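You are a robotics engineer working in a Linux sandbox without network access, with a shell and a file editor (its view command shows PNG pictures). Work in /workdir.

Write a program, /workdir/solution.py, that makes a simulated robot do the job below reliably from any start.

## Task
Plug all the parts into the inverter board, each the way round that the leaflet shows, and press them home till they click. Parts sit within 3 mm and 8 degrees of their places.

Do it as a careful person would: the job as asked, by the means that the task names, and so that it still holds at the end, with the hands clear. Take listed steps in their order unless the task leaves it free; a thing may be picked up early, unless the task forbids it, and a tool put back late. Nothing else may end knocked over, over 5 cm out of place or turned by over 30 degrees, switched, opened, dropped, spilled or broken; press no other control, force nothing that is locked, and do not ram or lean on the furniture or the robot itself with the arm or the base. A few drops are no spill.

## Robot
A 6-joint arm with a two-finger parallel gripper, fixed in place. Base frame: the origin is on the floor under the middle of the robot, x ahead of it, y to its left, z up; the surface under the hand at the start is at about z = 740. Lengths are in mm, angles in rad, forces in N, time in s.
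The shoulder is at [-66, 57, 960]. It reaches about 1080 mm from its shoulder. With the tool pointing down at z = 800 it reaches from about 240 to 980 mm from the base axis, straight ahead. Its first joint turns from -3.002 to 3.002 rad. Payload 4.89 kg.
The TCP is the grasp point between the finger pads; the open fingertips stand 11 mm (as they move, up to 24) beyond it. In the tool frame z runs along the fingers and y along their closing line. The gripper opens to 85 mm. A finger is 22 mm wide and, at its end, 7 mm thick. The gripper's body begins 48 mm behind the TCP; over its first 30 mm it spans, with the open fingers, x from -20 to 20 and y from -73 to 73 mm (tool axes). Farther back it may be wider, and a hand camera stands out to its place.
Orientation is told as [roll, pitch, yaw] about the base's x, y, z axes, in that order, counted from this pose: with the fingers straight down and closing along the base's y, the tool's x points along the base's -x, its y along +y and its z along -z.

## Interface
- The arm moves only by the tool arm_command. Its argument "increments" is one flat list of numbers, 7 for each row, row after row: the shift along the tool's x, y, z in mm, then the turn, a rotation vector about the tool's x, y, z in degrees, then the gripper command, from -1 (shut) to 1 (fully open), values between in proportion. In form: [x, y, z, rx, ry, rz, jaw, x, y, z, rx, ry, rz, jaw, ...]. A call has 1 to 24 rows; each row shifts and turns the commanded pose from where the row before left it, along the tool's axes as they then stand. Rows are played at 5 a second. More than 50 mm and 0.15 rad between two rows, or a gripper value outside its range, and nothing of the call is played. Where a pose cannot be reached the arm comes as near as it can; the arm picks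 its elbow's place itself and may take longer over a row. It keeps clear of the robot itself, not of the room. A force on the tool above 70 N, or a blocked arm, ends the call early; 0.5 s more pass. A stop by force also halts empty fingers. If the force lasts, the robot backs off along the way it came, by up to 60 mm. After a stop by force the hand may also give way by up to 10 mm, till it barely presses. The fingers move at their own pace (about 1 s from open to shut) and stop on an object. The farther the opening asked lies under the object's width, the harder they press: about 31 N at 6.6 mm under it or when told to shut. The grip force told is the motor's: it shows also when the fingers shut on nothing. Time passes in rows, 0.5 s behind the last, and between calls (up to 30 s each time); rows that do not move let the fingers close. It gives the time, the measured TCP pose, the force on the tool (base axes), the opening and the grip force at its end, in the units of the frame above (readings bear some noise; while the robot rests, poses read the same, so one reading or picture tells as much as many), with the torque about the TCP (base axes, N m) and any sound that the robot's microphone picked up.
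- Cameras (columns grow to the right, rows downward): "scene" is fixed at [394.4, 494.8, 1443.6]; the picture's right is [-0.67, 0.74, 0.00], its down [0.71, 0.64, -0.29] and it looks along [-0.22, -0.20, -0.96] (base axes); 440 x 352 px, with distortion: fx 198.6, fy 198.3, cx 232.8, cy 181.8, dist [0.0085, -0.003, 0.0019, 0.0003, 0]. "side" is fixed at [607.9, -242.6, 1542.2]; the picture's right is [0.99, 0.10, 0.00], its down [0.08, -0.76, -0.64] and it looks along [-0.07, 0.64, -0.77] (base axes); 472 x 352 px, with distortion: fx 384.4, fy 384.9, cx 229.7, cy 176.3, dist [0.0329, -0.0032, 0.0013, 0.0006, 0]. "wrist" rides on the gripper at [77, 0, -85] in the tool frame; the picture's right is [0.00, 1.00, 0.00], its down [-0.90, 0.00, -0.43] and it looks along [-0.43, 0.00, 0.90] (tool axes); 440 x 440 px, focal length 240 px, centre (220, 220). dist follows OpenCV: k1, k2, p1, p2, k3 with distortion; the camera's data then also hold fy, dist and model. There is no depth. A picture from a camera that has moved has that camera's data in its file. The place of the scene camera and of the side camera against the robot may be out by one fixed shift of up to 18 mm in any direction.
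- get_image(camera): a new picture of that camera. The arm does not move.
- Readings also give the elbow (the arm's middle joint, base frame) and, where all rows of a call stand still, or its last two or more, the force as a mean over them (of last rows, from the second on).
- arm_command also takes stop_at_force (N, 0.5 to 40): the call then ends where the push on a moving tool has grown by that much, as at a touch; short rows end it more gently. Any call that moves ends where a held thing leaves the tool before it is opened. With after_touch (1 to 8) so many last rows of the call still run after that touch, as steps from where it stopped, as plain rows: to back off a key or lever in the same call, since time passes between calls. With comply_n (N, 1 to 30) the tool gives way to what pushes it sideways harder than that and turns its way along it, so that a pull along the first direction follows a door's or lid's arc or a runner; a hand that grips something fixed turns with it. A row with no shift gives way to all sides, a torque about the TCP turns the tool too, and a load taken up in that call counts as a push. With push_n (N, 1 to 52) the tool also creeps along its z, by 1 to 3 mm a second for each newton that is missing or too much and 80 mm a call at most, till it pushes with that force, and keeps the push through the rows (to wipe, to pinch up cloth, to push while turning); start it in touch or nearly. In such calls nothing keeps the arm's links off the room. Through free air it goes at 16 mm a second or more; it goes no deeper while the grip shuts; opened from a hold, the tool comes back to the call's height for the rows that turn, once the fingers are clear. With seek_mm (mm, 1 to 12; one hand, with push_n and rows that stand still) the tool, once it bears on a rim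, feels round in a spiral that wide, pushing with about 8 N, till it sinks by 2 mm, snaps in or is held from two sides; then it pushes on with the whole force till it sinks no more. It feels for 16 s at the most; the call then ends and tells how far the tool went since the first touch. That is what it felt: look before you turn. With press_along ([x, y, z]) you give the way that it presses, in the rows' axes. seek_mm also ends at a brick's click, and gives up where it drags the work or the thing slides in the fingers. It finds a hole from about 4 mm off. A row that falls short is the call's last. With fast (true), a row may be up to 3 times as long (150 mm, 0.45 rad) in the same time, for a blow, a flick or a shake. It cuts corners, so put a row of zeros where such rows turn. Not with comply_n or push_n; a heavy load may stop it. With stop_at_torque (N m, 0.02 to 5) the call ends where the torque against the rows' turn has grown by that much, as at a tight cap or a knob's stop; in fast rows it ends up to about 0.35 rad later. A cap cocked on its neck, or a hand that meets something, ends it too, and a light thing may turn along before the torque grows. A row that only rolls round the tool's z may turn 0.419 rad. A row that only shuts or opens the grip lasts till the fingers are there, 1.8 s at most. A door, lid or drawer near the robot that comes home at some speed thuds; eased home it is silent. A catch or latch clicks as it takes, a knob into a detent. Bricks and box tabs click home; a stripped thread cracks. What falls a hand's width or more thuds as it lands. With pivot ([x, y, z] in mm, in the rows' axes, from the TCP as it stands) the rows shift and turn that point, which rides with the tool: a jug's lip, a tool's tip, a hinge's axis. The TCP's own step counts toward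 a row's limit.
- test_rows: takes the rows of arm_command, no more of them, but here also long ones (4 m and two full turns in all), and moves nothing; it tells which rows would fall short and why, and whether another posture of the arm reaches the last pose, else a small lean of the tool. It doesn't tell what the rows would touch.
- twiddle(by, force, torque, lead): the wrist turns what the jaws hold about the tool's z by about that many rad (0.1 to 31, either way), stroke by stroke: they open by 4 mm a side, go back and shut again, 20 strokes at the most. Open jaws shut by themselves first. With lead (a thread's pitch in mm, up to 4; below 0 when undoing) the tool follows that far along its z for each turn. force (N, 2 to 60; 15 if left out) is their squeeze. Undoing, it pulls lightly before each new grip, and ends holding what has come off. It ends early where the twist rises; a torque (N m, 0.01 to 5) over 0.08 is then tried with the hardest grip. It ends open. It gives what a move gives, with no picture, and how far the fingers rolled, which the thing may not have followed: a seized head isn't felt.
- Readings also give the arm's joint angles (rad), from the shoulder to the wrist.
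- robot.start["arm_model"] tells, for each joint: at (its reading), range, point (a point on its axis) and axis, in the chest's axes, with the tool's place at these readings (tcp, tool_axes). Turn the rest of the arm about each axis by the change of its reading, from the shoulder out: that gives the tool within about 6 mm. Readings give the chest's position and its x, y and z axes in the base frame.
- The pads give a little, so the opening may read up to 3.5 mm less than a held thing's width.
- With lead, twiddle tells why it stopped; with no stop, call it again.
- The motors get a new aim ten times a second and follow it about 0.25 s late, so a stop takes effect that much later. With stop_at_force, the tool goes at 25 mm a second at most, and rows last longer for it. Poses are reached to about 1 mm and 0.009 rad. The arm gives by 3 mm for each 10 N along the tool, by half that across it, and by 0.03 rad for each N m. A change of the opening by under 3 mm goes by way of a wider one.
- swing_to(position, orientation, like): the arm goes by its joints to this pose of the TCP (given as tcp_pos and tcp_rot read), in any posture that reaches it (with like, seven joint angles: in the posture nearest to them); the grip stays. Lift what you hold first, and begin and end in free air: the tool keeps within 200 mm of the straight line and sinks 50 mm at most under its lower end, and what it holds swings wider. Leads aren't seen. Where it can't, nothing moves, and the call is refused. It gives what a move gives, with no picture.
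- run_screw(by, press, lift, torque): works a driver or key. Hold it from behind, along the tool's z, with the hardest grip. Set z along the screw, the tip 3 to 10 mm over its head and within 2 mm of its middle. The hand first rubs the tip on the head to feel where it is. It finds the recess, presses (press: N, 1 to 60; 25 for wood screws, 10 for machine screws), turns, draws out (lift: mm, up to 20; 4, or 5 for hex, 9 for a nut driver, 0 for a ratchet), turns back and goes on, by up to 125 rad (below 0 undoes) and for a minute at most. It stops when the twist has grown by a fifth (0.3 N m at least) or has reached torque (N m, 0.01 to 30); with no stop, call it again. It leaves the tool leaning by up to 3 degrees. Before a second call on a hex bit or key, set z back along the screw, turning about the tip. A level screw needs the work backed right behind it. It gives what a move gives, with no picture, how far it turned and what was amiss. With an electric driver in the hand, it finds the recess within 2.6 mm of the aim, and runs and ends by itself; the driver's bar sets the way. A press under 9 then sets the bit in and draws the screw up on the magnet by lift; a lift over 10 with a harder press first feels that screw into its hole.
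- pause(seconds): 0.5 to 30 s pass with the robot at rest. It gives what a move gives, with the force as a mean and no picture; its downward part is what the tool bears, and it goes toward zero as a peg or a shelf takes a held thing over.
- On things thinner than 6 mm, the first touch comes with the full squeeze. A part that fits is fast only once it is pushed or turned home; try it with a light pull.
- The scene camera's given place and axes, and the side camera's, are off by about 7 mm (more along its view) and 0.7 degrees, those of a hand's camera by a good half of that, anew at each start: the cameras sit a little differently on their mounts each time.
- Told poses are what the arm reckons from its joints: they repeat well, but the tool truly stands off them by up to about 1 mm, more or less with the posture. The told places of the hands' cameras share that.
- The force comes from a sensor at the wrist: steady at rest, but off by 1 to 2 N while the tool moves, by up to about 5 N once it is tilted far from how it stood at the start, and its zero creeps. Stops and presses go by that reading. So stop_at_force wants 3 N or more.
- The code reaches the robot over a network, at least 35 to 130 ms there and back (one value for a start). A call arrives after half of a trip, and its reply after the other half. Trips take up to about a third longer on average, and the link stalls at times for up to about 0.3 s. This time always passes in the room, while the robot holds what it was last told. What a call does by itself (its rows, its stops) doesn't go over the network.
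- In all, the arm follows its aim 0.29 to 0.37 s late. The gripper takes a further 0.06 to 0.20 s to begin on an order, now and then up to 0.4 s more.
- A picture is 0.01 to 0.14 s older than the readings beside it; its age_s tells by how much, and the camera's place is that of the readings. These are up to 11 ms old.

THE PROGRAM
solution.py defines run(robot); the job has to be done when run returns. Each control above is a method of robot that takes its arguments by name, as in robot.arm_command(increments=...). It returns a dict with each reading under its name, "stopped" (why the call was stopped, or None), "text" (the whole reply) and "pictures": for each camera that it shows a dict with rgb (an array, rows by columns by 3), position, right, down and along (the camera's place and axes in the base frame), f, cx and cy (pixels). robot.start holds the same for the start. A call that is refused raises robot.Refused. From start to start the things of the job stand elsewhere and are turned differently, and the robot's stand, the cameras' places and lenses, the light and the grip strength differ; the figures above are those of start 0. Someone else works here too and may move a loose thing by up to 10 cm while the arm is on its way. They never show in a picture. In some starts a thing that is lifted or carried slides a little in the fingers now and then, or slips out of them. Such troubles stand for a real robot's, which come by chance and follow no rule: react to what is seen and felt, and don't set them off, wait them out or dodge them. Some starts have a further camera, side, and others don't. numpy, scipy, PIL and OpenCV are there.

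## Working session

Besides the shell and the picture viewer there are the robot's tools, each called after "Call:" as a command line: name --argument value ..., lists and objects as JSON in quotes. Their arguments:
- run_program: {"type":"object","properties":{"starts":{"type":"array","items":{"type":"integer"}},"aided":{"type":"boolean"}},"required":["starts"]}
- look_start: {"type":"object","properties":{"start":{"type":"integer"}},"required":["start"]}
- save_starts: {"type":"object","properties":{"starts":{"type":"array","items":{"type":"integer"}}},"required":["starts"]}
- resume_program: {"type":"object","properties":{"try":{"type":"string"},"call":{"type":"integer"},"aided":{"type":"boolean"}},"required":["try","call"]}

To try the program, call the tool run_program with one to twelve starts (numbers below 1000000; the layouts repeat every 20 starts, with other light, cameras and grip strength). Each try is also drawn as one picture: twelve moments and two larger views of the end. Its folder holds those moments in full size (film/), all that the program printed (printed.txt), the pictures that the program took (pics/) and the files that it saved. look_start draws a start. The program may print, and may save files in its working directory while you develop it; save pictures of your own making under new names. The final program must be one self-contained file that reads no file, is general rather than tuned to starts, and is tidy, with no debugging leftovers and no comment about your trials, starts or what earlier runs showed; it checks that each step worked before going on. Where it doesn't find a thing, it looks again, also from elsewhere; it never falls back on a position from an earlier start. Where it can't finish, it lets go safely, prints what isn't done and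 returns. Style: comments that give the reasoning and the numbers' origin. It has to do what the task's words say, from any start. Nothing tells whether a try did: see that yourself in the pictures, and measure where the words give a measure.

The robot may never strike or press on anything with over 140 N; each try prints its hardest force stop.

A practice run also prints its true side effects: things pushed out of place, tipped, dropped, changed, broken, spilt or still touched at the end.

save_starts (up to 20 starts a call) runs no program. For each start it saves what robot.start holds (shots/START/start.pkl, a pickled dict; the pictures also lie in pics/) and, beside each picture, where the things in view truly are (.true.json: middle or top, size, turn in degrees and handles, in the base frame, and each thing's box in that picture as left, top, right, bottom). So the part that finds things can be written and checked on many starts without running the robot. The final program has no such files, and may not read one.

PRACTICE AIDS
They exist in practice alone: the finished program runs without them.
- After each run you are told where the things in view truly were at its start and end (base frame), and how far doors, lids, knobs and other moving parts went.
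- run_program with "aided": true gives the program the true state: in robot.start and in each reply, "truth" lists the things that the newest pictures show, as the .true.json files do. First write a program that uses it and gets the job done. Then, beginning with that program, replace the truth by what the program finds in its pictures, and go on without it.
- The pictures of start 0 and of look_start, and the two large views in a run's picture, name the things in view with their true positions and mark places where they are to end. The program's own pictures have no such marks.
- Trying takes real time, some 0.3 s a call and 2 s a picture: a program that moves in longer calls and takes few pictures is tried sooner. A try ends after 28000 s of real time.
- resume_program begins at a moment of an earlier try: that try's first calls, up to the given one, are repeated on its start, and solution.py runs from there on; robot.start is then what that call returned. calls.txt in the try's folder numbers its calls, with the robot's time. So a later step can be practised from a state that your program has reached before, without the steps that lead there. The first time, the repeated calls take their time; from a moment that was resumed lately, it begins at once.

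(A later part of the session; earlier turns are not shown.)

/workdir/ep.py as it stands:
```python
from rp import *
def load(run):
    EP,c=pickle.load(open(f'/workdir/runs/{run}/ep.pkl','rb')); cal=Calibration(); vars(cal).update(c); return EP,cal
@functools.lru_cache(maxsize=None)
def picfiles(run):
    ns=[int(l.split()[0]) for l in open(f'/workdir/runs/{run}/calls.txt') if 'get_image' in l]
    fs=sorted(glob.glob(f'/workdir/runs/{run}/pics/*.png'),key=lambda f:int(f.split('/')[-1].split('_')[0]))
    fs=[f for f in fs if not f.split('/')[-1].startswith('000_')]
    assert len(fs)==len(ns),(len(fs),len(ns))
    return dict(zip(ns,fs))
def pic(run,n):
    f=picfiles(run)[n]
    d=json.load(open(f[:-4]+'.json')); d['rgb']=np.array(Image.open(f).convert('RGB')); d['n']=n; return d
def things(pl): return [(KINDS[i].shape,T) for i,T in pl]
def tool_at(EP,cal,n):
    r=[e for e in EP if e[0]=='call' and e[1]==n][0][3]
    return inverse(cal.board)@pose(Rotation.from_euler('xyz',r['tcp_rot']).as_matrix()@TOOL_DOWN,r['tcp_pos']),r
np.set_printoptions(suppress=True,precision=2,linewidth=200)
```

Call:
run_program --starts '[122,125,128,131,134]' --aided true

```text
start 122: the program ran to its end; ended at 1406 s after 723 calls; force stops 0; side effects: none; picture: runs/027_start122/film.png
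truly, at the start (base frame, mm): gate driver card middle [519.0, 590.0, 771.0], turned -45.0 degrees; gate driver card middle [470.0, 640.0, 771.0], turned -45.0 degrees; gate driver card middle [802.0, 308.0, 771.0], turned -45.0 degrees; gate driver card middle [852.0, 258.0, 771.0], turned -45.0 degrees; round capacitor middle [612.0, 633.0, 771.0], turned 120.0 degrees; round capacitor middle [301.0, 495.0, 771.0], turned 53.0 degrees; round capacitor middle [367.0, 470.0, 771.0], turned 79.0 degrees; ring choke middle [669.0, 153.0, 757.0], turned 61.0 degrees; current sensor middle [888.0, 123.0, 755.0], turned 157.0 degrees; control card middle [714.0, 205.0, 774.0], turned -45.0 degrees; black relay middle [783.0, 463.0, 765.0], turned -15.0 degrees; yellow fuse middle [519.0, 645.0, 752.0], turned -43.0 degrees; yellow fuse middle [196.0, 530.0, 744.0], turned 167.0 degrees; orange terminal block middle [396.0, 437.0, 763.0], turned 40.0 degrees; green terminal block middle [816.0, 400.0, 763.0], turned 13.0 degrees; inverter main board middle [580.0, 368.0, 770.0], turned -45.0 degrees
truly, at the end (base frame, mm): gate driver card middle [637.0, 387.0, 802.0], turned -45.0 degrees; gate driver card middle [605.0, 355.0, 802.0], turned -45.0 degrees; gate driver card middle [569.0, 391.0, 802.0], turned -45.0 degrees; gate driver card middle [601.0, 422.0, 802.0], turned -45.0 degrees; round capacitor middle [521.0, 442.0, 803.0], turned -45.0 degrees; round capacitor middle [555.0, 475.0, 803.0], turned -45.0 degrees; round capacitor middle [488.0, 409.0, 803.0], turned -45.0 degrees; ring choke middle [686.0, 339.0, 805.0], turned 135.0 degrees; current sensor middle [653.0, 306.0, 798.0], turned -45.0 degrees; control card middle [560.0, 342.0, 805.0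], turned -45.0 degrees; black relay middle [626.0, 271.0, 799.0], turned -45.0 degrees; yellow fuse middle [532.0, 319.0, 798.0], turned -45.0 degrees; yellow fuse middle [500.0, 351.0, 798.0], turned 135.0 degrees; orange terminal block middle [449.0, 396.0, 796.0], turned -45.0 degrees; green terminal block middle [569.0, 279.0, 796.0], turned -45.0 degrees; inverter main board middle [580.0, 368.0, 770.0], turned -45.0 degrees
5 troubles; All parts are plugged in.

start 125: the program ran to its end; ended at 2141 s after 977 calls; force stops 0; side effects: none; picture: runs/027_start125/film.png
truly, at the start (base frame, mm): gate driver card middle [100.0, 685.0, 771.0], turned 0.0 degrees; gate driver card middle [30.0, 685.0, 771.0], turned 0.0 degrees; gate driver card middle [500.0, 685.0, 771.0], turned 0.0 degrees; gate driver card middle [570.0, 685.0, 771.0], turned 0.0 degrees; round capacitor middle [188.0, 768.0, 771.0], turned -52.0 degrees; round capacitor middle [106.0, 460.0, 771.0], turned 107.0 degrees; round capacitor middle [35.0, 726.0, 771.0], turned -80.0 degrees; ring choke middle [721.0, 679.0, 749.0], turned -137.0 degrees; current sensor middle [594.0, 475.0, 755.0], turned 5.0 degrees; control card middle [510.0, 550.0, 774.0], turned 0.0 degrees; black relay middle [438.0, 763.0, 765.0], turned -145.0 degrees; yellow fuse middle [25.0, 512.0, 752.0], turned -16.0 degrees; yellow fuse middle [60.0, 528.0, 752.0], turned 101.0 degrees; orange terminal block middle [-3.0, 425.0, 750.0], turned 135.0 degrees; green terminal block middle [552.0, 772.0, 763.0], turned -54.0 degrees; inverter main board middle [300.0, 570.0, 770.0], turned 0.0 degrees
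truly, at the end (base frame, mm): gate driver card middle [327.0, 624.0, 802.0], turned 0.0 degrees; gate driver card middle [327.0, 579.0, 803.0], turned 0.0 degrees; gate driver card middle [277.0, 624.0, 802.0], turned 0.0 degrees; gate driver card middle [276.0, 579.0, 802.0], turned 0.0 degrees; round capacitor middle [206.0, 534.0, 803.0], turned 0.0 degrees; round capacitor middle [207.0, 581.0, 804.0], turned 0.0 degrees; round capacitor middle [207.0, 628.0, 803.0], turned 0.0 degrees; ring choke middle [396.0, 625.0, 806.0], turned -180.0 degrees; current sensor middle [395.0, 578.0, 798.0], turned 0.0 degrees; control card middle [304.0, 538.0, 805.0], turned 0.0 degrees; black relay middle [400.0, 534.0, 799.0], turned 0.0 degrees; yellow fuse middle [26.0, 512.0, 752.0], turned -16.0 degrees; yellow fuse middle [256.0, 502.0, 797.0], turned 0.0 degrees; orange terminal block middle [189.0, 497.0, 796.0], turned 0.0 degrees; green terminal block middle [356.0, 499.0, 796.0], turned 0.0 degrees; inverter main board middle [300.0, 570.0, 770.0], turned 0.0 degrees
6 troubles; dev time cap

start 128: the program crashed; ended at 1946 s after 923 calls; force stops 0; side effects: inv dc is still touched; picture: runs/027_start128/film.png
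truly, at the start (base frame, mm): gate driver card middle [590.0, 590.0, 771.0], turned -45.0 degrees; gate driver card middle [541.0, 640.0, 771.0], turned -45.0 degrees; gate driver card middle [873.0, 308.0, 771.0], turned -45.0 degrees; gate driver card middle [923.0, 258.0, 771.0], turned -45.0 degrees; round capacitor middle [621.0, 652.0, 771.0], turned 24.0 degrees; round capacitor middle [452.0, 431.0, 771.0], turned -36.0 degrees; round capacitor middle [418.0, 472.0, 771.0], turned -146.0 degrees; ring choke middle [772.0, 146.0, 757.0], turned 20.0 degrees; current sensor middle [798.0, 93.0, 755.0], turned -69.0 degrees; control card middle [785.0, 205.0, 774.0], turned -45.0 degrees; black relay middle [889.0, 390.0, 765.0], turned 22.0 degrees; yellow fuse middle [418.0, 706.0, 747.0], turned -161.0 degrees; yellow fuse middle [369.0, 496.0, 752.0], turned 1.0 degrees; orange terminal block middle [321.0, 604.0, 755.0], turned 177.0 degrees; green terminal block middle [958.0, 295.0, 763.0], turned 47.0 degrees; inverter main board middle [650.0, 368.0, 770.0], turned -45.0 degrees
truly, at the end (base frame, mm): gate driver card middle [707.0, 387.0, 802.0], turned -45.0 degrees; gate driver card middle [675.0, 355.0, 802.0], turned -45.0 degrees; gate driver card middle [640.0, 390.0, 802.0], turned -45.0 degrees; gate driver card middle [672.0, 422.0, 802.0], turned -45.0 degrees; round capacitor middle [625.0, 475.0, 803.0], turned -45.0 degrees; round capacitor middle [558.0, 409.0, 804.0], turned -45.0 degrees; round capacitor middle [592.0, 441.0, 804.0], turned -45.0 degrees; ring choke middle [757.0, 339.0, 805.0], turned 135.0 degrees; current sensor middle [723.0, 306.0, 798.0], turned -45.0 degrees; control card middle [631.0, 342.0, 805.0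], turned -45.0 degrees; black relay middle [696.0, 272.0, 798.0], turned -45.0 degrees; yellow fuse middle [602.0, 320.0, 797.0], turned 135.0 degrees; yellow fuse middle [571.0, 351.0, 797.0], turned -45.0 degrees; orange terminal block middle [719.0, 363.0, 812.0], turned -44.0 degrees; green terminal block middle [639.0, 279.0, 795.0], turned -45.0 degrees; inverter main board middle [651.0, 368.0, 770.0], turned -45.0 degrees
(*args)
    ~~~~^^^^^^^
  File "solution.py", line 2639, in _a
    return _adv(self,kind)
  File "solution.py", line 2490, in advance
    return self.carry(part, move) if move.goal else self.make_room(part)
           ~~~~~~~~~~^^^^^^^^^^^^
  File "solution.py", line 2424, in carry
    self.put_in(move.goal)
    ~~~~~~~~~~~^^^^^^^^^^^
  File "solution.py", line 2632, in _p
    return _put(self,goal)
  File "solution.py", line 2297, in put_in
    self.go(hover @ inverse(self.grip))
    ~~~~~~~^^^^^^^^^^^^^^^^^^^^^^^^^^^^
  File "solution.py", line 2023, in go
    raise Trouble("there is no clear way")
<run_path>.Trouble: there is no clear way

During handling of the above exception, another exception occurred:

Traceback (most recent call last):
  File "solution.py", line 2610, in run
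    job=Job(Proxy(robot)); job.run()
                           ~~~~~~~^^
  File "solution.py", line 2643, in _r
    try: _jr(self)
         ~~~^^^^^^
  File "solution.py", line 2551, in run
    self.work()
    ~~~~~~~~~^^
  File "solution.py", line 2545, in work
    self.plug_in(kind)
    ~~~~~~~~~~~~^^^^^^
  File "solution.py", line 2519, in plug_in
    failures = 0 if self.attempt(kind, self.advance, kind) else failures + 1
                    ~~~~~~~~~~~~^^^^^^^^^^^^^^^^^^^^^^^^^^
  File "solution.py", line 2507, in attempt
    self.recover()
    ~~~~~~~~~~~~^^
  File "solution.py", line 2405, in recover
    put_down()
    ~~~~~~~~^^
  File "solution.py", line 2369, in set_aside
    goals = [goal for goal in goals if self.slack_at(goal)[1] > 0.5]
                                       ~~~~~~~~~~~~~^^^^^^
  File "solution.py", line 2226, in slack_at
    gaps = [min(slack, goal.clearance(inverse(self.grip), self.arm.width, slack)) for slack in SLACKS]
                       ~~~~~~~~~~~~~~^^^^^^^^^^^^^^^^^^^^^^^^^^^^^^^^^^^^^^^^^^^
  File "solution.py", line 1749, in clearance
    things, ground = self.room.gaps([tool, *rows_between(tool, end, 8)], opening)
                                            ~~~~~~~~~~~~^^^^^^^^^^^^^^
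  File "solution.py", line 1351, in rows_between
    count = max(1, math.ceil(max(distance / length, angle / ROW_TURN)))
                   ~~~~~~~~~^^^^^^^^^^^^^^^^^^^^^^^^^^^^^^^^^^^^^^^^^^
ValueError: cannot convert float NaN to integer

start 131: the program ran to its end; ended at 1565 s after 779 calls; force stops 0; side effects: none; picture: runs/027_start131/film.png
truly, at the start (base frame, mm): gate driver card middle [626.0, 555.0, 771.0], turned -45.0 degrees; gate driver card middle [576.0, 604.0, 771.0], turned -45.0 degrees; gate driver card middle [908.0, 272.0, 771.0], turned -45.0 degrees; gate driver card middle [958.0, 223.0, 771.0], turned -45.0 degrees; round capacitor middle [706.0, 537.0, 771.0], turned 139.0 degrees; round capacitor middle [672.0, 581.0, 771.0], turned -46.0 degrees; round capacitor middle [321.0, 571.0, 755.0], turned -125.0 degrees; ring choke middle [776.0, 139.0, 757.0], turned -33.0 degrees; current sensor middle [818.0, 394.0, 755.0], turned -38.0 degrees; control card middle [820.0, 169.0, 774.0], turned -45.0 degrees; black relay middle [745.0, 466.0, 765.0], turned -107.0 degrees; yellow fuse middle [487.0, 392.0, 752.0], turned -56.0 degrees; yellow fuse middle [432.0, 498.0, 752.0], turned 109.0 degrees; orange terminal block middle [459.0, 678.0, 755.0], turned 7.0 degrees; green terminal block middle [881.0, 71.0, 763.0], turned -28.0 degrees; inverter main board middle [686.0, 332.0, 770.0], turned -45.0 degrees
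truly, at the end (base frame, mm): gate driver card middle [742.0, 352.0, 802.0], turned -45.0 degrees; gate driver card middle [711.0, 320.0, 802.0], turned -45.0 degrees; gate driver card middle [675.0, 355.0, 802.0], turned -45.0 degrees; gate driver card middle [707.0, 387.0, 802.0], turned -45.0 degrees; round capacitor middle [661.0, 440.0, 803.0], turned -45.0 degrees; round capacitor middle [627.0, 407.0, 803.0], turned -45.0 degrees; round capacitor middle [594.0, 374.0, 804.0], turned -45.0 degrees; ring choke middle [792.0, 304.0, 806.0], turned 135.0 degrees; current sensor middle [759.0, 271.0, 798.0], turned -45.0 degrees; control card middle [666.0, 307.0, 805.0], turned -45.0 degrees; black relay middle [731.0, 236.0, 798.0], turned -45.0 degrees; yellow fuse middle [606.0, 316.0, 797.0], turned 135.0 degrees; yellow fuse middle [638.0, 284.0, 797.0], turned 135.0 degrees; orange terminal block middle [555.0, 360.0, 796.0], turned -45.0 degrees; green terminal block middle [675.0, 243.0, 796.0], turned -45.0 degrees; inverter main board middle [686.0, 332.0, 770.0], turned -45.0 degrees
5 troubles; All parts are plugged in.

start 134: the program ran to its end; ended at 1966 s after 818 calls; force stops 0; side effects: none; picture: runs/027_start134/film.png
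truly, at the start (base frame, mm): gate driver card middle [685.0, 0.0, 771.0], turned -90.0 degrees; gate driver card middle [685.0, 70.0, 771.0], turned -90.0 degrees; gate driver card middle [685.0, -400.0, 771.0], turned -90.0 degrees; gate driver card middle [685.0, -470.0, 771.0], turned -90.0 degrees; round capacitor middle [679.0, 247.0, 763.0], turned 9.0 degrees; round capacitor middle [507.0, 124.0, 771.0], turned -75.0 degrees; round capacitor middle [727.0, 2.0, 771.0], turned -103.0 degrees; ring choke middle [472.0, -542.0, 757.0], turned -8.0 degrees; current sensor middle [604.0, -627.0, 747.0], turned 115.0 degrees; control card middle [550.0, -410.0, 774.0], turned -90.0 degrees; black relay middle [492.0, -363.0, 765.0], turned -178.0 degrees; yellow fuse middle [700.0, -58.0, 752.0], turned -115.0 degrees; yellow fuse middle [510.0, 208.0, 747.0], turned 54.0 degrees; orange terminal block middle [465.0, 41.0, 763.0], turned -17.0 degrees; green terminal block middle [484.0, -440.0, 763.0], turned 92.0 degrees; inverter main board middle [570.0, -200.0, 770.0], turned -90.0 degrees
truly, at the end (base frame, mm): gate driver card middle [624.0, -226.0, 802.0], turned -90.0 degrees; gate driver card middle [579.0, -226.0, 802.0], turned -90.0 degrees; gate driver card middle [579.0, -176.0, 802.0], turned -90.0 degrees; gate driver card middle [624.0, -176.0, 802.0], turned -90.0 degrees; round capacitor middle [581.0, -106.0, 803.0], turned -90.0 degrees; round capacitor middle [628.0, -106.0, 803.0], turned -90.0 degrees; round capacitor middle [534.0, -106.0, 803.0], turned -90.0 degrees; ring choke middle [625.0, -295.0, 805.0], turned 90.0 degrees; current sensor middle [578.0, -295.0, 798.0], turned -90.0 degrees; control card middle [538.0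, -204.0, 805.0], turned -90.0 degrees; black relay middle [534.0, -300.0, 798.0], turned -90.0 degrees; yellow fuse middle [502.0, -200.0, 797.0], turned 90.0 degrees; yellow fuse middle [523.0, -189.0, 783.0], turned 180.0 degrees; orange terminal block middle [498.0, -88.0, 796.0], turned -90.0 degrees; green terminal block middle [499.0, -255.0, 795.0], turned -90.0 degrees
17 troubles; dev time cap
```

```bash
cd /workdir; ls -la --time-style=full-iso runs/027_*/log.txt | cut -c30-; python3 t_dragstat.py 027_start122 027_start125 027_start128 027_start131 027_start134 | cut -c1-140; echo; tail -22 runs/027_start128/log.txt | cut -c1-170; for s in 125 134; do echo == $s; grep "looking again\|While\|DROP" runs/027_start$s/log.txt | cut -c1-120 | uniq -c; done
```

```text
9 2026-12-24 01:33:00.654242878 +0000 runs/027_start122/log.txt
9 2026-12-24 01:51:19.544266919 +0000 runs/027_start125/log.txt
5 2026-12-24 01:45:17.718787498 +0000 runs/027_start128/log.txt
1 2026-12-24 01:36:13.374585583 +0000 runs/027_start131/log.txt
0 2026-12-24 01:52:00.076991137 +0000 runs/027_start134/log.txt
125 514 fuse [ -9. -55.  43.] [ 0.   0.9 -0.4] plan [53. -9.] 0 | did [38.  5. -3.] 1 F 7.0 1.0 off 4
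125 535 fuse [ 30. -50.  40.] [-0.  -1.  -0.2] plan [16. -2.] 0 | did [15. -1. -0.] -0 F 7.3 7.7 off 3
125 606 fuse [-44. -13.  36.] [0. 1. 0.] plan [-7. -1.] 56 | did [-6.  0. -0.] 49 F 7.3 6.9 off 12
125 626 fuse [-51. -13.  35.] [ 0.  -1.   0.1] plan [ -3. -21.] -28 | did [ -5. -21.   0.] -16 F 7.4 7.6 off 2
125 646 fuse [-56. -34.  36.] [-0.   1.   0.1] plan [6. 1.] 70 | did [ 6.  6. -0.] 43 F 6.5 8.9 off 2
125 665 fuse [-49. -28.  35.] [0.  1.  0.1] plan [-10.  18.] 14 | did [-10.  19.   0.] 6 F 7.1 8.6 off 7
125 685 fuse [-59.  -9.  35.] [-0.  1.  0.] plan [-3. 19.] 14 | did [-3. 19.  0.] 12 F 8.6 7.4 off 5
125 705 fuse [-62.  10.  36.] [-0.  -1.   0.1] plan [ 0. 19.] 28 | did [ 0. 20. -0.] 26 F 7.3 8.3 off 5
125 724 fuse [-62.  30.  35.] [0. 1. 0.] plan [ -1. -17.] -28 | did [-3. -7. -0.] -10 F 6.8 7.6 off 4
125 743 fuse [-64.  24.  35.] [-0.   1.   0.1] plan [  2. -11.] -21 | did [  2. -13.   1.] -14 F 7.7 7.6 off 5
125 763 fuse [-63.  11.  35.] [0. 1. 0.] plan [ 1. 25.] 21 | did [ 1. 25.  0.] 22 F 8.2 7.7 off 5
125 783 fuse [-62.  36.  36.] [0.  1.  0.1] plan [ 2. -1.] 42 | did [-0.  3. -0.] 24 F 7.3 7.3 off 5
125 802 fuse [-62.  39.  35.] [-0.   1.   0.1] plan [-1. 12.] 28 | did [-2. 13. -0.] 19 F 7.4 8.3 off 3
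128 550 fuse [59. 38. 35.] [-0.  -1.   0.1] plan [ -8. -86.] 21 | did [-10. -86.  -0.] 21 F 6.4 6.8 off 4
128 600 fuse [-49. -27.  35.] [-0.   1.   0.1] plan [ 1. 11.] 63 | did [ 1.  8. -0.] 53 F 6.3 7.3 off 4
128 619 fuse [-49. -19.  35.] [0. 1. 0.] plan [ -3. -13.] 112 | did [  1. -21.   0.] 63 F 6.0 5.2 off 7
128 639 fuse [-48. -40.  35.] [0. 1. 0.] plan [-6.  4.] 56 | did [-3.  2. -0.] 40 F 6.9 7.4 off 4
128 658 fuse [-51. -38.  35.] [-0.   1.   0.1] plan [-11.  -0.] 28 | did [-12.  -1.   0.] 28 F 6.5 6.3 off 6
128 786 green  [59. -9. 39.] [0. 1. 0.] plan [3. 9.] -14 | did [ 3.  9. -0.] -14 F 7.0 7.4 off 4
131 437 fuse [ 61. -16.  35.] [ 0.  -1.   0.1] plan [ -2. -16.] -42 | did [ -1. -18.   0.] -37 F 5.6 5.7 off 5
131 508 fuse [-61.  30.  35.] [0. 1. 0.] plan [-0. 14.] 0 | did [-0. 14.  0.] -1 F 5.6 6.3 off 5
131 528 fuse [-61.  44.  35.] [-0.  -1.   0.1] plan [-1. 30.] -0 | did [-0. 29. -1.] 1 F 5.4 3.3 off 8
131 707 orange [-66.  20.  40.] [-0. -1. -0.] plan [ 0. -9.] -0 | did [ 0. -9. -0.] 0 F 6.3 5.7 off 5
134 389 fuse [ 52. -23.  35.] [0. 1. 0.] plan [  9. -19.] 56 | did [  8. -18.  -0.] 56 F 5.9 6.6 off 8
134 447 fuse [ 13. -48.  41.] [ 0.5 -0.9  0.1] plan [-78.   4.] 84 | did [-2.  1. -2.] 15 F 5.6 -0.4 off 9
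134 467 fuse [ 12. -47.  40.] [ 0.3 -1.   0. ] plan [-1. -0.] 0 | did [ 0. -0. -2.] 0 F 6.4 -1.0 off 4

orange terminal block 1865
  fit 1 [-400 -66.3 6.1] [-0.02 -0.00 1.00] dbt,lead,str [1.00 92.6 2.37]
  fit 2 [-400 -65.6 7.0] [-0.02 -0.01 1.00] dbt,lead,str [0.20 297 2.39]
  fit 3 [-400 -65.6 7.0] [-0.02 -0.01 1.00] dbt,lead,str [0.13 353 2.41]
      #884 truth-inspected [-0.45 -0.27 0.56] tilt 0/1
  plan seat [-112 -73.0 41.0] 4.3 20.2 [6.0 6.0] lean [1.00 0.00]
  last look [-0.01 0.34 -0.06 -0.00 0.47 0.09] [0.94 0.85 0.68]
  at part False [-0.00 0.07 -0.40]
  width 20.3 20.2 [-0.35 0.35 1.40]
DROP [52.4 45.1 99.6]
orange terminal block: dropped on purpose; looking again.
orange terminal block 1906
  found orange terminal block [51.8 44.9 46.3] [-0.01 0.01 1.00] [2.33 0.81 0.61 0.91]
  fit 1 [51.8 46.0 47.1] [-0.00 0.01 1.00] dbt,lead,str [1.26 119 2.60]
  fit 2 [52.1 45.4 45.6] [-0.01 0.02 1.00] dbt,lead,str [0.27 165 2.38]
  fit 3 [51.7 45.1 45.7] [-0.01 0.02 1.00] dbt,lead,str [0.22 320 2.21]
      #912 truth-inspected [-0.44 0.47 0.18] tilt 0/1
  plan seat [-112 -73.0 41.0] 6.6 20.2 [4.0 6.0] lean [1.00 0.00]
  last look [0.18 0.05 0.23 -0.35 -0.04 -0.30] [0.81 0.87 0.70]
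  at part False [-0.06 0.21 0.13]
  width 20.3 20.2 [0.21 0.92 0.70]
orange terminal block: there is no clear way; looking again.
== 125
      1 ring choke: the ring choke has moved; looking again.
      1 ring choke: the ring choke is not where it was; looking again.
      1 relay: the arm was stopped (stopped in row 16: the held thing left the tool; the commanded pose is now the measured one)
      1 DROP [-65.2 1.01 105]
      1 fuse: dropped on purpose; looking again.
      1 fuse: the arm was stopped (stopped in row 18: the held thing left the tool; the commanded pose is now the measured one);
      1 DROP [-49.0 -4.1 106]
      1 fuse: dropped on purpose; looking again.
== 134
      1 DROP [52.7 -36.6 106]
      1 fuse: dropped on purpose; looking again.
      1 fuse: there is no clear way; looking again.
      1 DROP [55.9 -44.2 105]
      1 fuse: dropped on purpose; looking again.
      1 fuse: there is no clear way; looking again.
      6 fuse: the fingers can't get at the fuse; looking again.
      1 DROP [73.2 -10.6 99.1]
      1 green terminal block: dropped on purpose; looking again.
      6 fuse: the fingers can't get at the fuse; looking again.Traceback (most recent call last):
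  File "/workdir/t_dragstat.py", line 13, in <module>
    t0,t1=[tool_at(EP,cal,e[1])[0] for e in [e for e in EP if e[0]=='call' and a<e[1]<b and e[2].get('stop_at_force')==10][:1]*2]
    ^^^^^
ValueError: not enough values to unpack (expected 2, got 0)
```

```bash
cd /workdir && wc -l src/*.py && cat src/j_grasps.py
```

```text
    44 src/a2_paints.py
    94 src/a_geometry.py
   213 src/b_shapes.py
    60 src/c_kinematics.py
   241 src/d_things.py
   265 src/e_pictures.py
   140 src/f_board.py
   278 src/g_parts.py
   118 src/h_arm.py
   162 src/i_room.py
   320 src/j_grasps.py
   624 src/k_job.py
  2559 total

# ======================================================================================
# Choosing how to hold a part, and where to take it
#
# A hold is the tool's pose in the part's frame. The same hold has to suit the place where the
# part is and the place where it goes: a part that lies on its side is taken with the hand
# leaning one way and plugged in with it leaning the other. Costs are in arbitrary units.
# ======================================================================================

SLACKS = (6.0, 4.0, 2.5)  # how far each open pad may stand off the part, the widest first
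LEAST_GAP = 1.2  # about what the arm and the pictures together may be out by
ROOMY = 3.0  # a gap that is still wide enough when a part has been dragged a little amiss
MOST_LEAN = 63.0  # beyond this the wrist comes too near the table
EASY, DETOUR = 4.0, 3.0  # the costs of an easy move, and of setting a part down and taking it again


class Way:
    """A bearing of the hand on a part: its axes, its opening, the TCP's places and their costs."""

    def __init__(self, axes, width, places, costs):
        self.axes, self.width, self.places, self.costs = axes, width, places, costs


def way_to_hold(kind, axes, closing, xs, ys, zs, grip_cost, frame=pose()):
    """Rates each place of the pads on the gripped faces by the patch that they would bear on."""
    low, high = np.transpose([xs, ys, zs])
    middle, width = (low + high) / 2, (high - low) @ closing
    spreads = [np.linspace(-size / 2, size / 2, math.ceil(size / 1.2) + 1)
               for size in (high - low) * (1 - closing)]
    face = np.array(list(itertools.product(*spreads))) @ axes
    body = (place(inverse(frame), kind.shape.skin(1.2)[0][:, :3]) - middle) @ axes
    proud = body[np.abs(body[:, 1]) > width / 2 + 0.6]

    def inset(points, x, tip):
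        return np.min([PAD_WIDTH / 2 - np.abs(points[:, 0] - x), tip - points[:, 2],
                       points[:, 2] - tip + PAD_LENGTH], axis=0)

    places, costs = [], []
    for x, depth in itertools.product(range(-12, 13, 3), (3, 4.2, 5.4, 6.6, 8, 10, 12, 14.5, 17, 20, 23)):
        tip = face[:, 2].min() + depth
        insets = inset(face, x, tip)
        # The pads must not meet a wider stretch of the part, nor the part reach the links.
        if insets.max() < 2.4 or (inset(proud, x, tip) > -LEAST_GAP).any() or tip - body[:, 2].min() > 42:
            continue
        patch = face[insets > 1]
        spread = np.sqrt(patch.var(0).sum()) + 0.3
        # A push from a patch that is not over the pins would turn the part between the pads.
        lever = np.linalg.norm(place(frame, middle + axes @ patch.mean(0))[:2] * (1 - closing[:2]))
        places.append(place(frame, middle + axes @ (x, 0, tip - fingertip(width))))
        costs.append(grip_cost + 5 / insets.max() + (5 + lever) / spread + depth / 30)
    return Way(frame[:3, :3] @ axes, width, np.array(places), np.array(costs))


@functools.lru_cache(maxsize=None)
def ways_to_hold(kind):
    ways = []
    for grip, degrees in itertools.product(kind.grips, range(0, 360, 15)):
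        closing = grip[0]
        z = turn(closing, degrees) @ np.roll(closing, 1)
        way = way_to_hold(kind, np.array([np.cross(closing, z), closing, z]).T, *grip)
        if len(way.places):
            for spin in [turn(Z, roll) for roll in range(0, 360, 15 if kind.round else 360)]:
                ways += [Way(spin @ way.axes * flip, way.width, way.places @ spin.T, way.costs)
                         for flip in ((1, 1, 1), (-1, -1, 1))]
    return ways


def stand_off(kind, T, tool, width):
    """The tool's pose from which open fingers slide down along their pads onto a part at T."""
    up = unit(Z - tool[2, 1] * tool[:3, 1])
    lowest = place(tool, hand_balls(round(width))[:2 * len(FINGER), :3])[:, 2].min()
    return shifted(tool, up * (place(T, kind.shape.corners)[:, 2].max() + 12 - lowest) / up[2])


def gap_cost(gaps):
    return np.where(gaps >= LEAST_GAP, 6 / np.clip(gaps, LEAST_GAP, SLACKS[0]), np.inf)


class Stop:
    """A pose at which a part rests or is to rest, and how well the hand gets at it there.

    use: "start", "seat", "nest" or "floor". toll: the cost of the rest of the way to a seat.
    """

    def __init__(self, room, kind, T, use, toll=0.0):
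        self.room, self.kind, self.pose, self.use, self.toll = room, kind, T, use, toll
        self.own = Blocks([(kind.shape, T)])
        self.bearing_cost = functools.cache(self.bearing_cost)
        self.finger_room = functools.cache(self.finger_room)

    def bearing_cost(self, way):
        """What the hand's bearing costs.

        Against it count a lean, a camera that sees the pins' holes from a flat angle, a joint with
        no room left for lining up, and each earlier failure with much the same bearing.
        """
        tool = self.pose @ pose(way.axes, way.places[0])
        lean = np.degrees(np.arccos(np.clip(-tool[2, 2], -1, 1)))
        joints = self.room.joints(tool) if lean < MOST_LEAN else None
        if joints is None:
            return np.inf
        flatness = 1 - unit(tool[:3, :3] @ MOUNT[:3, 3])[2]
        cramped = max(1 - play_left(joints) / 0.15, 0)
        return ((lean / 50) ** 2 + flatness * (1.5 if self.use in ("seat", "nest") else 0.3) +
                3 * cramped + 2 * self.room.mishaps_at(tool))

    def finger_room(self, way):
        """For each of a way's places: the least gap round the fingers, at the slack that suits best."""
        axes, places = self.pose[:3, :3] @ way.axes, place(self.pose, way.places)

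        def gaps(blocks, slack, far=SLACKS[0]):
            fingers = hand_balls(round(way.width + 2 * slack))[:2 * len(FINGER)]
            points = (places[:, None] + fingers[:, :3] @ axes.T).reshape(-1, 3)
            radii = np.tile(fingers[:, 3], len(places))
            return blocks.gaps(points, radii, far).reshape(len(places), -1).min(1)

        shut = np.where(gaps(GROUND, 0, LEAST_GAP) < LEAST_GAP, 0, SLACKS[0])
        if shut.any():
            shut = np.minimum(shut, gaps(self.room.things, 0))
        room, slacks = np.zeros(len(places)), np.full(len(places), SLACKS[0])
        for slack in SLACKS:
            if (np.minimum(shut, slack) > np.maximum(room, LEAST_GAP)).any():
                opened = np.min([shut, gaps(self.room.things, slack), gaps(self.own, slack, slack)], axis=0)
                opened[gaps(GROUND, slack, LEAST_GAP) < LEAST_GAP] = 0
                slacks[opened > room], room = slack, np.maximum(room, opened)
        return room, slacks

    def clearance(self, hold, width, slack):
        """The least gap round the whole robot, as it comes and goes with a hold."""
        tool = self.pose @ hold
        away = stand_off(self.kind, self.pose, tool, width)
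        gaps = []
        for opening, end in ((width + 2 * slack, away), (width, shifted(tool, 50 * Z))):
            things, ground = self.room.gaps([tool, *rows_between(tool, end, 8)], opening)
            gaps.append(things if ground > LEAST_GAP - 0.1 else ground)
        # Higher up it has to keep the berth of a route, as from the walls.
        return min(*gaps, self.room.gaps([self.room.raised(away, 125, width)], width)[0] - BERTH)

    def hidden_share(self, hold):
        points = place(self.pose, self.kind.shape.middle + 8 * ball_of_directions(8))
        return self.room.hidden_share(points, (self.pose @ hold @ MOUNT)[:3, 3])


class Move:
    """Taking a part to a goal with a hold; slacks are those for taking it and for letting it go."""

    def __init__(self, cost=np.inf, goal=None, hold=None, width=0.0, slacks=(0, 0)):
        self.cost, self.goal, self.hold, self.width, self.slacks = cost, goal, hold, width, slacks


def best_move(start, goals, limit=np.inf):
    """The cheapest move from a stop to one of the goals; it has no goal if none is under the limit."""
    best = Move(limit)
    ways = [way for way in ways_to_hold(start.kind) if start.bearing_cost(way) < best.cost]
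    # The closer checks take time, so they go to the likeliest first and end when none can win.
    options = [(start.bearing_cost(way) + goal.bearing_cost(way) + goal.toll, way, goal)
               for way in ways for goal in goals]
    for bearings, way, goal in sorted(options, key=lambda option: option[0] + option[1].costs.min()):
        if bearings + way.costs.min() + 2 * gap_cost(SLACKS[0]) >= best.cost:
            break
        budget = best.cost - bearings - gap_cost(SLACKS[0])
        if any((way.costs + gap_cost(stop.finger_room(way)[0])).min() >= budget for stop in (start, goal)):
            continue
        gaps, slacks = np.transpose([stop.finger_room(way) for stop in (start, goal)], (1, 2, 0))
        costs = bearings + way.costs + gap_cost(gaps).sum(1)
        for i in np.argsort(costs)[:5]:
            if costs[i] >= best.cost:
                break
            hold = pose(way.axes, way.places[i])
            clear = [stop.clearance(hold, way.width, slack) for stop, slack in zip((start, goal), slacks[i])]
            cost = (bearings + way.costs[i] + gap_cost(np.minimum(gaps[i], clear)).sum() +
                    goal.hidden_share(hold))
            if cost < best.cost:
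                best = Move(cost, goal, hold, way.width, slacks[i])
    return best


def free_spots(room, near):
    """Places on the mat with room all round, where the arm reaches well with any lean."""
    spots = np.array([(x, y, 0.0) for x in range(-350, 351, 20) for y in range(-75, 200, 20)])
    free = room.things.gaps(spots + 8 * Z, 0, 75)
    # Half-way out, the hand can lean toward the base as well as away from it.
    reach = np.linalg.norm((place(room.board, spots) - SHOULDER)[:, :2], axis=1)
    merits = free - 0.15 * np.abs(reach - 560) - 0.02 * np.linalg.norm(spots - near, axis=1)
    return spots[[i for i in np.argsort(-merits) if free[i] > 40]]


def lying_poses(kind, spot):
    """The part on its broad sides, which it won't fall off, in each of twelve headings."""
    heights = [np.ptp(kind.shape.corners @ R[2]) for R in kind.lying]
    return [resting(kind.shape, turn(Z, yaw) @ R, spot) for R, height in zip(kind.lying, heights)
            if height < min(heights) + 4 for yaw in range(0, 360, 30)]


def plan_move(room, kind, T, seats, nests):
    """The first move on the cheapest way to a seat: straight, by a nest, or by laying it down anew."""
    start = Stop(room, kind, T, "start")
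    goals = [Stop(room, kind, seat, "seat") for seat in seats]
    best = best_move(start, goals, 40)
    floor = [T for spot in free_spots(room, T[:3, 3])[:1] for T in lying_poses(kind, spot)]
    # What a way by a nest, or by the floor, costs at the least; under that it is not looked for.
    for use, poses, least in (("nest", nests, 12 + DETOUR), ("floor", floor, 13 + DETOUR)):
        stations = []
        for rest in poses:
            if best.cost <= least:
                break
            station = Stop(room, kind, rest, use)
            first = best_move(start, [station], best.cost - DETOUR - EASY)
            # A nest that can't be reached at once may yet be reached from the floor.
            before = first.cost if first.goal else 2 * EASY + DETOUR if use == "nest" else np.inf
            onward = best_move(Stop(room, kind, rest, "start"), goals, best.cost - before - DETOUR)
            if onward.goal:
                station.toll = DETOUR + onward.cost
                stations.append(station)
                if first.goal:
                    best = first
                    best.cost += station.toll
        goals = goals + stations
    return best


def turned_poses(kind, T, spot):
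    """The part at a spot, with the same side up as at T, in each of twelve headings."""
    return [resting(kind.shape, turn(Z, yaw) @ T[:3, :3], spot) for yaw in range(0, 360, 30)]


def plan_removal(room, kind, T, nests, away_from):
    """The cheapest move that gets a part out of the way: into a nest, or to a free spot."""
    spots = [spot for spot in free_spots(room, T[:3, 3]) if np.linalg.norm(spot - away_from) > 130]
    goals = [Stop(room, kind, nest, "nest") for nest in nests
             if np.linalg.norm(nest[:3, 3] - away_from) > 110]
    goals += [Stop(room, kind, rest, "floor", 2) for spot in spots[:1]
              for rest in lying_poses(kind, spot) + turned_poses(kind, T, spot)]
    return best_move(Stop(room, kind, T, "start"), goals)


def is_hooked(room, kind, T):
    """Whether something overhangs a part, and would be levered loose if the part were lifted."""
    skin = place(T, kind.shape.skin(1.2)[0][:, :3])
    gaps = [room.things.gaps(skin + up * Z, 0, 1).min() for up in (1.5, 4, 7, 11, 16, 24, 36)]
    return min(gaps) < gaps[0] - 0.6


def gripping_room(room, kind, T):
    """The widest gap that the hand can keep all round as it takes a part at T; 0 if it can't."""
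    if is_hooked(room, kind, T):
        return 0.0
    start, widest = Stop(room, kind, T, "start"), 0.0
    for way in ways_to_hold(kind):
        if widest < ROOMY and start.bearing_cost(way) < 3:
            gaps, slacks = start.finger_room(way)
            i = np.argmin(way.costs / 4 + gap_cost(gaps))
            if gaps[i] > max(widest, LEAST_GAP):
                clear = start.clearance(pose(way.axes, way.places[i]), way.width, slacks[i])
                widest = max(widest, min(gaps[i], clear))
    return widest


def pressing_tools(room, kind, T, rng):
    """Poses in which the shut fingertips bear on a part from above; upright and in its middle first."""
    own, fingers = Blocks([(kind.shape, T)]), hand_balls(0)[:2 * len(FINGER)]
    for oddness in np.linspace(0, 1, 400) ** 1.5:
        lean, aside = oddness * rng.uniform(0, (40, 18))
        axes = turn(level(rng.uniform(0, 360)), lean) @ turn(Z, 15 * rng.integers(24)) @ TOOL_DOWN
        tip = place(T, kind.shape.blocks[0, :3]) + aside * level(rng.uniform(0, 360)) + 40 * Z
        tool = pose(axes, tip - fingertip(0) * axes[:, 2])
        for _ in range(6):
            gap = own.gaps(place(tool, fingers[:, :3]), fingers[:, 3], 20).min()
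            tool[2, 3] -= gap
        if gap < 0.1 and min(room.gaps([shifted(tool, up * Z) for up in (0, 15, 30, 60)], 0)) > LEAST_GAP:
            yield tool


def way_out(room, kind, T, rng):
    """The poses through which a part that can't be gripped slides to where it can be.

    The way is sought outward, in steps of 2.5 mm along x and y and of 7 degrees about z. Where it
    finds only very tight grips, it lets the part slip down over the board's edge onto the mat;
    where it finds nothing, it is the longest there is.
    """
    skin, body = kind.shape.skin(1.2)[0][:, :3], kind.shape.blocks[0, :3]

    def gap(there):
        points = place(there, skin) + 2 * Z
        return min(blocks.gaps(points, 0, 1.5).min() for blocks in (room.things, GROUND))

    queue, reached, tried = [(0, 0 * Z, [T])], {(0, 0, 0)}, [0 * Z]
    least, widest, best = min(gap(T), 0) - 0.7, 0.0, [T]
    while queue and widest < ROOMY and len(tried) < 200:
        queue.sort(key=lambda entry: -entry[0])
        cost, cell, way = queue.pop()
        falls = floor_under(place(way[-1], body)) < floor_under(place(T, body))
        if falls or np.linalg.norm(tried - cell, axis=1).min() > 3.9:
            tried.append(cell)
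            found = ROOMY - 1 if falls else gripping_room(room, kind, way[-1])
            if found > widest or not widest:
                widest, best = found, way
        for step in () if falls else (X, Y, Z, -X, -Y, -Z, X + Y, X - Y, Y - X, -X - Y):
            if tuple(cell + step) not in reached:
                reached.add(tuple(cell + step))
                twist = (*2.5 * step[:2], 0, 0, 0, np.radians(7 * step[2]))
                there = twisted(way[-1], twist, place(way[-1], body))
                # It may brush along things, but where it catches, the fingertips slide off it.
                clear = gap(there)
                if clear > least and on_table(place(there, body)):
                    toll = np.linalg.norm(step) * rng.uniform(1, 1.2) + 2 * (1.5 - clear) ** 2
                    queue.append((cost + toll, cell + step, way + [there]))
    return best


def plan_drag(room, kind, T, rng):
    """Tool poses that drag a part as far along its way out as the hand can follow."""
    way, longest = way_out(room, kind, T, rng), []
    for tool in pressing_tools(room, kind, T, rng):
        poses = [there @ inverse(T) @ tool for there in way]
        poses = list(itertools.takewhile(lambda there: min(room.gaps([there], 0)) > LEAST_GAP, poses))
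        longest = max(longest, poses, key=len)
        if len(longest) == len(way):
            break
    return longest
```

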